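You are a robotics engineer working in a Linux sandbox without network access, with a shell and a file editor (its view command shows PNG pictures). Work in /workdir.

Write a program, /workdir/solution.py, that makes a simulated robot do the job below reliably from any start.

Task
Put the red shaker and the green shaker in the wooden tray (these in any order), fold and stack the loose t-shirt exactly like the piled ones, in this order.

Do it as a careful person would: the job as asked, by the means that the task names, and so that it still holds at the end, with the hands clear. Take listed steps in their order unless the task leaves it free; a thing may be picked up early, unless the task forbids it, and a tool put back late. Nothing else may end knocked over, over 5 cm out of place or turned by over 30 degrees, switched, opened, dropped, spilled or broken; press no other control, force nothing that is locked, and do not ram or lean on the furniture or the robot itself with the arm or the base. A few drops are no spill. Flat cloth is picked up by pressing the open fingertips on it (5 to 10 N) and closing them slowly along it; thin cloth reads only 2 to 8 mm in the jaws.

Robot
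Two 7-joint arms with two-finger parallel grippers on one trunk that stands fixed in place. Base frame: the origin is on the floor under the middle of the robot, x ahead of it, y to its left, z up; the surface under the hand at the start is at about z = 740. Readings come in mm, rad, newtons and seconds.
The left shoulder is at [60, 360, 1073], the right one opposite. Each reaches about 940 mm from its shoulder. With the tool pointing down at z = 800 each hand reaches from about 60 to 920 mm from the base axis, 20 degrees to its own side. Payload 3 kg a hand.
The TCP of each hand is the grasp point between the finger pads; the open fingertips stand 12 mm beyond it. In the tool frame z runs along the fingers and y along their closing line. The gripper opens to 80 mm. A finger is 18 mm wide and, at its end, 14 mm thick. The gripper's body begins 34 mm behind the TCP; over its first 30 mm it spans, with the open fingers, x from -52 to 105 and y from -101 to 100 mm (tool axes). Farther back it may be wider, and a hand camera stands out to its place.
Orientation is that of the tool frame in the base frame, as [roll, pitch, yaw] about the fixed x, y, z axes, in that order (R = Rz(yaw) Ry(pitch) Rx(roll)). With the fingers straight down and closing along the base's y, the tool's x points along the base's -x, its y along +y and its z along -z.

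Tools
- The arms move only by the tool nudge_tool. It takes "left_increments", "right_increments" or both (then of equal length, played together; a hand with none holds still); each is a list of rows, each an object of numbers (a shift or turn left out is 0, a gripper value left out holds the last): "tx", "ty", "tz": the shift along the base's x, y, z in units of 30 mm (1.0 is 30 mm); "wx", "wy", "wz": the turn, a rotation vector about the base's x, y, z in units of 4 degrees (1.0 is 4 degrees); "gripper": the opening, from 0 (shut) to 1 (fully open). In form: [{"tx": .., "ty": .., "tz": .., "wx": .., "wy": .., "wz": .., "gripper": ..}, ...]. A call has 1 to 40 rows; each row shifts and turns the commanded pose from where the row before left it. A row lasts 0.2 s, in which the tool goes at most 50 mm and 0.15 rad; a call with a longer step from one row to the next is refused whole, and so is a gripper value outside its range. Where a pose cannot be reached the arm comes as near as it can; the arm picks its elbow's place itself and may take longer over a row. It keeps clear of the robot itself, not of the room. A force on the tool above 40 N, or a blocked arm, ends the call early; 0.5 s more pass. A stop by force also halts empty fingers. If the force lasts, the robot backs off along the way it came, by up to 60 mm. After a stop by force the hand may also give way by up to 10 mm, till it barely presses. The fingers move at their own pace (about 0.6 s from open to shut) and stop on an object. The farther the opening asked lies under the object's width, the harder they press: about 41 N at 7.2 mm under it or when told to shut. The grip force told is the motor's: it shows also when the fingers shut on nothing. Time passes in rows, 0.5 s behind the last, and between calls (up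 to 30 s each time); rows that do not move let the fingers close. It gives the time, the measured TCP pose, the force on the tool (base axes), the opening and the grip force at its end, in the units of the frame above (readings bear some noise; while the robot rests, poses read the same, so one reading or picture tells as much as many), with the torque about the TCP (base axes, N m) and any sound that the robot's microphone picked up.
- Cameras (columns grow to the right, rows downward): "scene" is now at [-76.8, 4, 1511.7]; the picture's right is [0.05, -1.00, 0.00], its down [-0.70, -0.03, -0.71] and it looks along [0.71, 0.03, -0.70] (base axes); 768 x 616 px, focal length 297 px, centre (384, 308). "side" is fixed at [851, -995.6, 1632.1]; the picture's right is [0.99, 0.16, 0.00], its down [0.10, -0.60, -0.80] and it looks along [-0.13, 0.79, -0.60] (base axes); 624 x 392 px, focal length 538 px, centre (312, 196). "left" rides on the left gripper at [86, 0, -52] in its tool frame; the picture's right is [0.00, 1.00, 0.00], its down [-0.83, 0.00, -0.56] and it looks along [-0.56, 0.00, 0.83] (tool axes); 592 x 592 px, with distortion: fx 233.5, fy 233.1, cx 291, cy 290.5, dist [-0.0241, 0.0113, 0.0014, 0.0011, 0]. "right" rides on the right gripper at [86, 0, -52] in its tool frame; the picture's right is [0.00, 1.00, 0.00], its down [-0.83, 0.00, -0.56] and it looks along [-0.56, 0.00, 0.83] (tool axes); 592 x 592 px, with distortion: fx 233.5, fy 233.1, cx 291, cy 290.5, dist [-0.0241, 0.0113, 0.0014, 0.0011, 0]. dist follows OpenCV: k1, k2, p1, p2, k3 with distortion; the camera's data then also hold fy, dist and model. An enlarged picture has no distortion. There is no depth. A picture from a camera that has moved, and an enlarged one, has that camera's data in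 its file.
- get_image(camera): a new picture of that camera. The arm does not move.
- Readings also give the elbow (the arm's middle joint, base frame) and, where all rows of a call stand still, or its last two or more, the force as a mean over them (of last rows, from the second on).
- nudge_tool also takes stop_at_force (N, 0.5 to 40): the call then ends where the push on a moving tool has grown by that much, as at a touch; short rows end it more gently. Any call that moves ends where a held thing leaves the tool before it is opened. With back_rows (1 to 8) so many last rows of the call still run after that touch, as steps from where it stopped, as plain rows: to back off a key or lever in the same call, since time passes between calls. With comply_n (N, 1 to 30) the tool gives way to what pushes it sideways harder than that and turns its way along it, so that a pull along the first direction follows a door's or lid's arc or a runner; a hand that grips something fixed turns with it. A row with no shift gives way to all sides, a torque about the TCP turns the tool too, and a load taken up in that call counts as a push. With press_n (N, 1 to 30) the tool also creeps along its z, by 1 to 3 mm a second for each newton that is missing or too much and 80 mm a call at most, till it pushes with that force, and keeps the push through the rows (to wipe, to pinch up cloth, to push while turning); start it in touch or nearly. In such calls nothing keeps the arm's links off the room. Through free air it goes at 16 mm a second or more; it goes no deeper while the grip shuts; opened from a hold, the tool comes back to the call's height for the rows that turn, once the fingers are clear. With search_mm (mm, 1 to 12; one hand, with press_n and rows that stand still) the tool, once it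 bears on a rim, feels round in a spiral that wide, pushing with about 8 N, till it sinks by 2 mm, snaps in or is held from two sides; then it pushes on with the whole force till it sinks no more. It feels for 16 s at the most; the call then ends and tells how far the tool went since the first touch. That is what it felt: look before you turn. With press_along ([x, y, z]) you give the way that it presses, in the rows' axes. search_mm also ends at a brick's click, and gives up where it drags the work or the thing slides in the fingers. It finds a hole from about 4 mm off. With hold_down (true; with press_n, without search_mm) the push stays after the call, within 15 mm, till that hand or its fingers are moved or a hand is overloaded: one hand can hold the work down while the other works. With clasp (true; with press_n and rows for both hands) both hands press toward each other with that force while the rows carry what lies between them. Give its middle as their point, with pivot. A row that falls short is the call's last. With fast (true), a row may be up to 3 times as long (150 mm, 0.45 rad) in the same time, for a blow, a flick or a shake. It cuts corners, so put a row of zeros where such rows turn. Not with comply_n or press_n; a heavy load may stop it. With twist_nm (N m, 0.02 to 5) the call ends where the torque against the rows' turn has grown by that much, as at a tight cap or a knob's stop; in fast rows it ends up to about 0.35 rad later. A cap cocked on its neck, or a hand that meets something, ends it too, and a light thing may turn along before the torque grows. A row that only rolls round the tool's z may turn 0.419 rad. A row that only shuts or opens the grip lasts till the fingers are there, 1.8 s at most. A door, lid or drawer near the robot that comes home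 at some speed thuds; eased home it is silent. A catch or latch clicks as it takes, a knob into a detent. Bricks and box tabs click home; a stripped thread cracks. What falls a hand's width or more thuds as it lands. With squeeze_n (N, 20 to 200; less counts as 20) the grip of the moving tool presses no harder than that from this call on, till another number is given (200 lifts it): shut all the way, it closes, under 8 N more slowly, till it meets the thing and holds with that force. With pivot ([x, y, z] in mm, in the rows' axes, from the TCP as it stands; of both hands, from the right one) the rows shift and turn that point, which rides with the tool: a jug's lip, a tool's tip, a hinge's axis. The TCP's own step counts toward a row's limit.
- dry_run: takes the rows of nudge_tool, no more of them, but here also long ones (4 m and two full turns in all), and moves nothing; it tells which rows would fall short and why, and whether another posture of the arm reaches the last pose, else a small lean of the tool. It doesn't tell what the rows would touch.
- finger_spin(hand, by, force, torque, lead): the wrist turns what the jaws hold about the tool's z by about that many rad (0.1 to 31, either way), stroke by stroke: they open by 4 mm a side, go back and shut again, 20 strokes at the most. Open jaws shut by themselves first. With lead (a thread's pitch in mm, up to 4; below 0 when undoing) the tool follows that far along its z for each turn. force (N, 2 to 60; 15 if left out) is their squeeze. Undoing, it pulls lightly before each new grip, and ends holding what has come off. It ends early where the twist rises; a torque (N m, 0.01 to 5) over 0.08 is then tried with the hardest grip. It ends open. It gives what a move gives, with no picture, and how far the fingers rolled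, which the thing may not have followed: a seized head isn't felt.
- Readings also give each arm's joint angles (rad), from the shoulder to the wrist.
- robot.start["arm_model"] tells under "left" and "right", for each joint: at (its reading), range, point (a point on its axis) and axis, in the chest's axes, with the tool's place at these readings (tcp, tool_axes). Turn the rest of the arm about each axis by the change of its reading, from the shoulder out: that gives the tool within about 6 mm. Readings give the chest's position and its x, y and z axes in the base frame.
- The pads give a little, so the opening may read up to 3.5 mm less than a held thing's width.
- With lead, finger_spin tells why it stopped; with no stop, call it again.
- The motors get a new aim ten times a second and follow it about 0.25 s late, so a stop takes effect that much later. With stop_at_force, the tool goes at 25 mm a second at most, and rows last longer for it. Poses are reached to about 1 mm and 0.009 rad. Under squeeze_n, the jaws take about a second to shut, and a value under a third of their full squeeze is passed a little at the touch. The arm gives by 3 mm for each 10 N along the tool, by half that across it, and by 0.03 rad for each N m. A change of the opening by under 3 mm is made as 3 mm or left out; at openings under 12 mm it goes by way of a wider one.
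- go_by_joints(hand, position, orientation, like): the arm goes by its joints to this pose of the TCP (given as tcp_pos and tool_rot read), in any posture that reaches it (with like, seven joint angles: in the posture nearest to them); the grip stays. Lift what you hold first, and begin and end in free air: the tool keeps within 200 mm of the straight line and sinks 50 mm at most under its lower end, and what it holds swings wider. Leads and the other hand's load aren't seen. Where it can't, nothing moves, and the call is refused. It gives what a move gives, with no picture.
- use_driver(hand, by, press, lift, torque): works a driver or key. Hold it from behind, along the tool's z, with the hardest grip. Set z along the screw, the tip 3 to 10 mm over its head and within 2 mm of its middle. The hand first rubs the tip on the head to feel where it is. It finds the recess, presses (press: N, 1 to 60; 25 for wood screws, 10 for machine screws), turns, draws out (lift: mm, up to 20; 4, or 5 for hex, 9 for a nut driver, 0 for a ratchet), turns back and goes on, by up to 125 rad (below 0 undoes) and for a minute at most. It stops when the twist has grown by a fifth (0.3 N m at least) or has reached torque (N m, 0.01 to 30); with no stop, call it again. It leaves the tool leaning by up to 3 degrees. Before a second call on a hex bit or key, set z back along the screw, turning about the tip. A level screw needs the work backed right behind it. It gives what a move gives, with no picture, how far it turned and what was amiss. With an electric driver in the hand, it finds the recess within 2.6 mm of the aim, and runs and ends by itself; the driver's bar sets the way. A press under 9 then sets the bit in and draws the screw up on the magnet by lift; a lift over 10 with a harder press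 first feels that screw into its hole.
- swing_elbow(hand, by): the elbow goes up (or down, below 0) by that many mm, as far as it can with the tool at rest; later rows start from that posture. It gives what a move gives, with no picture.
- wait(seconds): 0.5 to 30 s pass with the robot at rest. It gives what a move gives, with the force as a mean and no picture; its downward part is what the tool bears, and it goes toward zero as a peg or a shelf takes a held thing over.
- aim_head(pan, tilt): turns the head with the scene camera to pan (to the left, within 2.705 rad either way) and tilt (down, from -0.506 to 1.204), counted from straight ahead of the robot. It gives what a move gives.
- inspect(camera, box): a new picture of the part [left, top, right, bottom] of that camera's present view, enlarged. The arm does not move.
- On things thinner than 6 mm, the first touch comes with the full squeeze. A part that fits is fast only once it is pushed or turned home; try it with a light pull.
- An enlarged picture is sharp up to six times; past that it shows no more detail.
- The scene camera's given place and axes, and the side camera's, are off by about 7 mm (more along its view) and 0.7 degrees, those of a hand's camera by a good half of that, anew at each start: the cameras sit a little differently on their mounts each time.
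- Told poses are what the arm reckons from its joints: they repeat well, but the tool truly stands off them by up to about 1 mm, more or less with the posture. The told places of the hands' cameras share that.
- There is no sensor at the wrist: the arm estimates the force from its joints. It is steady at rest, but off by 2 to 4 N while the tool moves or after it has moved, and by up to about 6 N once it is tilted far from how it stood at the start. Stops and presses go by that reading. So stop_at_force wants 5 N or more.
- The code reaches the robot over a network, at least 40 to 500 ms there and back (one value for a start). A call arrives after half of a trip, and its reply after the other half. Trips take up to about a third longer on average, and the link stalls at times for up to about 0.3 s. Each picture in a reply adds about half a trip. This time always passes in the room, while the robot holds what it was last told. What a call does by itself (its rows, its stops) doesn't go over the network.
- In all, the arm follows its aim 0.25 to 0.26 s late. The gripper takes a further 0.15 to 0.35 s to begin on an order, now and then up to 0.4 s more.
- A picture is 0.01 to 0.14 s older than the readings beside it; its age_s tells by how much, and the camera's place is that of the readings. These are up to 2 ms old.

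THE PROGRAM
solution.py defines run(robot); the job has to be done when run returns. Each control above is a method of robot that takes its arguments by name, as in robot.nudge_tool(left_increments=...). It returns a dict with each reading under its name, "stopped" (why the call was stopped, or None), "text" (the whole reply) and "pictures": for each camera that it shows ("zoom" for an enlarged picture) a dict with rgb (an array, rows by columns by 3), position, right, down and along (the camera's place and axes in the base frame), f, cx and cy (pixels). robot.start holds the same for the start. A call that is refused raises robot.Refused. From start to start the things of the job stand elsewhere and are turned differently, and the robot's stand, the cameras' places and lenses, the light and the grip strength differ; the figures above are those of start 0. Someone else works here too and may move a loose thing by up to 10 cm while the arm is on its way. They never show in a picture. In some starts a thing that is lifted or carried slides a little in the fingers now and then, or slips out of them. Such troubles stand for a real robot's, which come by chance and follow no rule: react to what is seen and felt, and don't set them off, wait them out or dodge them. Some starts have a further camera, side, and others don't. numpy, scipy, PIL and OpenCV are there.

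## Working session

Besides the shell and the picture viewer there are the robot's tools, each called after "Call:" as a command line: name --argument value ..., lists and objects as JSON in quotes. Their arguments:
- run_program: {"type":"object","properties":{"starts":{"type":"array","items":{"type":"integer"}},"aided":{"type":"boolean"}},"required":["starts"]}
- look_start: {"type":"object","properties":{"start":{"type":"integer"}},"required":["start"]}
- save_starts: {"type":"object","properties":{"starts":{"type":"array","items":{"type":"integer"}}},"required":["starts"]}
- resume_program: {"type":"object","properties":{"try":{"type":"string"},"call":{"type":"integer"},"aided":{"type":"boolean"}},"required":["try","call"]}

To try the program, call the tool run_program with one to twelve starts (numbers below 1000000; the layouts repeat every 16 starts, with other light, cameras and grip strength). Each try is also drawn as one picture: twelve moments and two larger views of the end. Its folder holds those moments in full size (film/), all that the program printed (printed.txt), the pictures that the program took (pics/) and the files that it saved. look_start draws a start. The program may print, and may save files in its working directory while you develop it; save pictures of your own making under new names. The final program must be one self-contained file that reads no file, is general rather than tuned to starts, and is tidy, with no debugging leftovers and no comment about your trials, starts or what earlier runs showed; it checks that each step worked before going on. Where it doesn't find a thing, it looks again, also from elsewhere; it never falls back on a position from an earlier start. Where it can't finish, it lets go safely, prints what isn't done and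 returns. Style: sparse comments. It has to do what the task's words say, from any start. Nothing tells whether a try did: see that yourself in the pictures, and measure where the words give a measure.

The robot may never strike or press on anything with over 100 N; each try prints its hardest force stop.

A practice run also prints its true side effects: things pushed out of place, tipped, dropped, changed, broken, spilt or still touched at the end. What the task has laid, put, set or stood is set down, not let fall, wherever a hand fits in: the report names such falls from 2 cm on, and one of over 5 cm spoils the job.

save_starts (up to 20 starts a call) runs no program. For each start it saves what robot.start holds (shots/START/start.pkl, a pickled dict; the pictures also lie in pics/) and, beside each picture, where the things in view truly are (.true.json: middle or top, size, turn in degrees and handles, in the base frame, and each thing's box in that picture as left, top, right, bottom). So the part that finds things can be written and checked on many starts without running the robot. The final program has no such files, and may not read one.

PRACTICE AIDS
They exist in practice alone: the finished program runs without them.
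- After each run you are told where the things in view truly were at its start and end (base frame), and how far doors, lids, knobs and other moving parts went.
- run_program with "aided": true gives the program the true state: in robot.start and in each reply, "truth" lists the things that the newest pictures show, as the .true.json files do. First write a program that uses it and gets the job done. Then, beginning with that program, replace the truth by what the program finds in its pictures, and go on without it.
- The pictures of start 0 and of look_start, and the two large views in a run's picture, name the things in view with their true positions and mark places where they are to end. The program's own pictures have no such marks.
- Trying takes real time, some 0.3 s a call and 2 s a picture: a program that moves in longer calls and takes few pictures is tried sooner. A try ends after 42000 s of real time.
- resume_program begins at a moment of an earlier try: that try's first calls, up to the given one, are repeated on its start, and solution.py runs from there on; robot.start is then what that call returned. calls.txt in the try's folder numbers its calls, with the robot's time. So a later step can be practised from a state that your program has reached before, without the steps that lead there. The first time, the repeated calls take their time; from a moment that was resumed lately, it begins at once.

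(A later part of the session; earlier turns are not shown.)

Call:
run_program --starts '[4,13,11,8,14,3]' --aided true

```text
start 4: the program ran to its end; ended at 551 s after 204 calls; force stops 1, the hardest at 40 N; side effects: none; picture: runs/017_start4/film.png
truly, at the start (base frame, mm): red shaker middle [440.0, -247.0, 760.0], turned 49.0 degrees; shaker tray top [828.0, -458.0, 745.0], turned -97.0 degrees; green shaker middle [636.0, -346.0, 760.0], turned 76.0 degrees; yellow t-shirt middle [580.0, -176.0, 766.0], its own corners (two of the hem, then the upper outer ends) [[599.0, -180.0, 741.0], [555.0, -129.0, 741.0], [527.0, -98.0, 745.0], [659.0, -236.0, 741.0]], the middle of its top edge [558.0, -63.0, 741.0], 24% lying open; folded yellow t-shirt middle [506.0, -555.0, 771.0], turned -89.0 degrees; folded yellow t-shirt middle [516.0, -551.0, 750.0], turned -92.0 degrees; pickup ring middle [525.0, -735.0, 744.0], turned -90.0 degrees; tension nut middle [499.0, 299.0, 818.0], turned -90.0 degrees; gold pickup middle [660.0, -735.0, 752.0], turned -90.0 degrees; pickup ring middle [525.0, -820.0, 744.0], turned -90.0 degrees
truly, at the end (base frame, mm): red shaker middle [810.0, -436.0, 764.0], turned -73.0 degrees; shaker tray top [828.0, -458.0, 745.0], turned -97.0 degrees; green shaker middle [841.0, -470.0, 764.0], turned 73.0 degrees; yellow t-shirt middle [480.0, -87.0, 748.0], its own corners (two of the hem, then the upper outer ends) [[410.0, 155.0, 742.0], [604.0, 100.0, 742.0], [646.0, -214.0, 741.0], [515.0, -153.0, 748.0]], the middle of its top edge [406.0, -287.0, 745.0], 63% lying open; folded yellow t-shirt middle [506.0, -555.0, 771.0], turned -89.0 degrees; scrap tray middle [474.0, 585.0, 755.0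], turned -90.0 degrees; folded yellow t-shirt middle [516.0, -551.0, 750.0], turned -92.0 degrees; drum hoop middle [560.0, 385.0, 806.0], turned -90.0 degrees; mesh head middle [549.0, 385.0, 800.0], turned -90.0 degrees; pickup ring middle [525.0, -735.0, 744.0], turned -90.0 degrees
truly, parts that move: second window handle turns from 0 (shut) to 90 (open) degrees: 0 at the start, 0 to 0 on the way, 0 at the end
Stopped: the t-shirt could not be folded neatly
Not done: the t-shirt is not folded and stacked.

start 13: the program ran to its end; ended at 426 s after 192 calls; force stops 0; side effects: none; picture: runs/017_start13/film.png
truly, at the start (base frame, mm): red shaker middle [475.0, -177.0, 760.0], turned 157.0 degrees; shaker tray top [761.0, -417.0, 745.0], turned -113.0 degrees; green shaker middle [648.0, -272.0, 760.0], turned -179.0 degrees; yellow t-shirt middle [596.0, -41.0, 766.0], its own corners (two of the hem, then the upper outer ends) [[612.0, -49.0, 741.0], [585.0, 12.0, 741.0], [567.0, 50.0, 745.0], [654.0, -120.0, 741.0]], the middle of its top edge [607.0, 74.0, 741.0], 24% lying open; folded yellow t-shirt middle [499.0, -447.0, 771.0], turned -94.0 degrees; folded yellow t-shirt middle [509.0, -448.0, 750.0], turned -97.0 degrees; pickup ring middle [525.0, -635.0, 744.0], turned -90.0 degrees; tension nut middle [499.0, 399.0, 818.0], turned -90.0 degrees; wooden tray middle [761.0, -417.0, 757.0], turned -113.0 degrees; gold pickup middle [660.0, -635.0, 752.0], turned -90.0 degrees; pickup ring middle [525.0, -720.0, 744.0], turned -90.0 degrees
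truly, at the end (base frame, mm): red shaker middle [739.0, -439.0, 764.0], turned 146.0 degrees; shaker tray top [761.0, -417.0, 745.0], turned -113.0 degrees; green shaker middle [762.0, -385.0, 764.0], turned 155.0 degrees; yellow t-shirt middle [495.0, -429.0, 794.0], its own corners (two of the hem, then the upper outer ends) [[603.0, -341.0, 781.0], [568.0, -533.0, 785.0], [547.0, -495.0, 794.0], [526.0, -469.0, 808.0]], the middle of its top edge [602.0, -429.0, 786.0], 30% lying open; tension nut middle [499.0, 399.0, 818.0], turned -90.0 degrees; drum hoop middle [560.0, 485.0, 806.0], turned -90.0 degrees; mesh head middle [549.0, 485.0, 800.0], turned -90.0 degrees; scrap tray middle [474.0, 685.0, 755.0], turned -90.0 degrees; pickup ring middle [525.0, -635.0, 744.0], turned -90.0 degrees; folded yellow t-shirt middle [498.0, -425.0, 771.0], turned -93.0 degrees; pickup ring middle [525.0, -720.0, 744.0], turned -90.0 degrees; folded yellow t-shirt middle [508.0, -425.0, 750.0], turned -94.0 degrees
truly, parts that move: second window handle turns from 0 (shut) to 90 (open) degrees: 0 at the start, 0 to 0 on the way, 0 at the end

start 11: the program ran to its end; ended at 591 s after 211 calls; force stops 0; side effects: none; picture: runs/017_start11/film.png
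truly, at the start (base frame, mm): red shaker middle [626.0, 65.0, 760.0], turned 14.0 degrees; shaker tray top [872.0, -105.0, 745.0], turned -80.0 degrees; green shaker middle [570.0, 212.0, 760.0], turned 118.0 degrees; yellow t-shirt middle [762.0, 241.0, 766.0], its own corners (two of the hem, then the upper outer ends) [[778.0, 232.0, 741.0], [754.0, 294.0, 741.0], [737.0, 333.0, 745.0], [815.0, 158.0, 741.0]], the middle of its top edge [779.0, 355.0, 741.0], 24% lying open; folded yellow t-shirt middle [599.0, -105.0, 771.0], turned -85.0 degrees; folded yellow t-shirt middle [611.0, -97.0, 750.0], turned -87.0 degrees; tension nut middle [599.0, 749.0, 818.0], turned -90.0 degrees
truly, at the end (base frame, mm): red shaker middle [887.0, -89.0, 764.0], turned -69.0 degrees; shaker tray top [872.0, -105.0, 745.0], turned -80.0 degrees; green shaker middle [867.0, -131.0, 764.0], turned -60.0 degrees; yellow t-shirt middle [566.0, 249.0, 746.0], its own corners (two of the hem, then the upper outer ends) [[494.0, 491.0, 745.0], [689.0, 456.0, 742.0], [715.0, 114.0, 741.0], [617.0, 165.0, 749.0]], the middle of its top edge [525.0, 52.0, 743.0], 69% lying open; tension nut middle [599.0, 749.0, 818.0], turned -90.0 degrees
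Stopped: the t-shirt could not be folded neatly
Not done: the t-shirt is not folded and stacked.

start 8: the program ran to its end; ended at 675 s after 237 calls; force stops 0; side effects: none; picture: runs/017_start8/film.png
truly, at the start (base frame, mm): red shaker middle [591.0, 67.0, 760.0], turned 32.0 degrees; shaker tray top [904.0, -156.0, 745.0], turned -82.0 degrees; green shaker middle [727.0, 45.0, 760.0], turned 9.0 degrees; yellow t-shirt middle [709.0, 271.0, 766.0], its own corners (two of the hem, then the upper outer ends) [[726.0, 265.0, 741.0], [691.0, 322.0, 741.0], [668.0, 357.0, 745.0], [776.0, 199.0, 741.0]], the middle of its top edge [705.0, 386.0, 741.0], 24% lying open; folded yellow t-shirt middle [593.0, -138.0, 771.0], turned -87.0 degrees; folded yellow t-shirt middle [604.0, -132.0, 750.0], turned -90.0 degrees; pickup ring middle [625.0, -335.0, 744.0], turned -90.0 degrees; gold pickup middle [760.0, -335.0, 752.0], turned -90.0 degrees; pickup ring middle [625.0, -420.0, 744.0], turned -90.0 degrees; wooden tray middle [904.0, -156.0, 757.0], turned -82.0 degrees; black pickup middle [760.0, -420.0, 752.0], turned -90.0 degrees
truly, at the end (base frame, mm): red shaker middle [901.0, -176.0, 764.0], turned -63.0 degrees; shaker tray top [904.0, -156.0, 745.0], turned -82.0 degrees; green shaker middle [923.0, -125.0, 765.0], turned 112.0 degrees; yellow t-shirt middle [742.0, 225.0, 752.0], its own corners (two of the hem, then the upper outer ends) [[552.0, 251.0, 746.0], [784.0, 420.0, 742.0], [778.0, 411.0, 758.0], [761.0, 83.0, 754.0]], the middle of its top edge [712.0, 182.0, 778.0], 45% lying open; tension nut middle [599.0, 698.0, 818.0], turned -90.0 degrees
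Stopped: the t-shirt could not be folded neatly
Not done: the t-shirt is not folded and stacked.

start 14: the program ran to its end; ended at 528 s after 212 calls; force stops 0; side effects: none; picture: runs/017_start14/film.png
truly, at the start (base frame, mm): red shaker middle [702.0, 29.0, 760.0], turned -20.0 degrees; shaker tray top [846.0, -101.0, 745.0], turned -73.0 degrees; green shaker middle [514.0, 107.0, 760.0], turned -120.0 degrees; yellow t-shirt middle [656.0, 220.0, 766.0], its own corners (two of the hem, then the upper outer ends) [[674.0, 213.0, 741.0], [640.0, 271.0, 741.0], [618.0, 307.0, 745.0], [722.0, 147.0, 741.0]], the middle of its top edge [656.0, 335.0, 741.0], 24% lying open; folded yellow t-shirt middle [606.0, -137.0, 771.0], turned -95.0 degrees; folded yellow t-shirt middle [616.0, -139.0, 750.0], turned -97.0 degrees; pickup ring middle [625.0, -335.0, 744.0], turned -90.0 degrees; gold pickup middle [760.0, -335.0, 752.0], turned -90.0 degrees; pickup ring middle [625.0, -420.0, 744.0], turned -90.0 degrees; black pickup middle [760.0, -420.0, 752.0], turned -90.0 degrees; wooden tray middle [846.0, -101.0, 757.0], turned -73.0 degrees
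truly, at the end (base frame, mm): red shaker middle [856.0, -72.0, 764.0], turned 91.0 degrees; shaker tray top [846.0, -101.0, 745.0], turned -73.0 degrees; green shaker middle [830.0, -120.0, 765.0], turned 155.0 degrees; yellow t-shirt middle [568.0, 226.0, 747.0], its own corners (two of the hem, then the upper outer ends) [[488.0, 459.0, 755.0], [655.0, 411.0, 742.0], [739.0, 110.0, 745.0], [662.0, 153.0, 755.0]], the middle of its top edge [492.0, 22.0, 742.0], 61% lying open; tension nut middle [599.0, 699.0, 818.0], turned -90.0 degrees
Stopped: the t-shirt could not be folded neatly
Not done: the t-shirt is not folded and stacked.

start 3: the program ran to its end; ended at 546 s after 225 calls; force stops 1, the hardest at 40 N; side effects: none; picture: runs/017_start3/film.png
truly, at the start (base frame, mm): red shaker middle [497.0, -142.0, 760.0], turned 154.0 degrees; shaker tray top [827.0, -291.0, 745.0], turned -76.0 degrees; green shaker middle [594.0, -185.0, 760.0], turned 96.0 degrees; yellow t-shirt middle [594.0, -24.0, 766.0], its own corners (two of the hem, then the upper outer ends) [[611.0, -33.0, 741.0], [582.0, 28.0, 741.0], [563.0, 65.0, 745.0], [653.0, -103.0, 741.0]], the middle of its top edge [603.0, 90.0, 741.0], 24% lying open; folded yellow t-shirt middle [546.0, -404.0, 771.0], turned -89.0 degrees; tension nut middle [549.0, 449.0, 818.0], turned -90.0 degrees; folded yellow t-shirt middle [556.0, -400.0, 750.0], turned -91.0 degrees; drum hoop middle [610.0, 535.0, 806.0], turned -90.0 degrees; pickup ring middle [575.0, -585.0, 744.0], turned -90.0 degrees; mesh head middle [599.0, 535.0, 800.0], turned -90.0 degrees
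truly, at the end (base frame, mm): red shaker middle [806.0, -263.0, 764.0], turned -166.0 degrees; shaker tray top [827.0, -291.0, 745.0], turned -76.0 degrees; green shaker middle [846.0, -314.0, 764.0], turned -66.0 degrees; yellow t-shirt middle [550.0, 17.0, 741.0], its own corners (two of the hem, then the upper outer ends) [[768.0, 150.0, 754.0], [498.0, 259.0, 754.0], [400.0, -4.0, 630.0], [666.0, -166.0, 762.0]], the middle of its top edge [500.0, -135.0, 742.0], 75% lying open; tension nut middle [549.0, 449.0, 818.0], turned -90.0 degrees; drum hoop middle [610.0, 535.0, 806.0], turned -90.0 degrees; mesh head middle [599.0, 535.0, 800.0], turned -90.0 degrees; scrap tray middle [524.0, 735.0, 755.0], turned -90.0 degrees; pickup ring middle [575.0, -585.0, 744.0], turned -90.0 degrees
Stopped: the t-shirt could not be folded neatly
Not done: the t-shirt is not folded and stacked.
```

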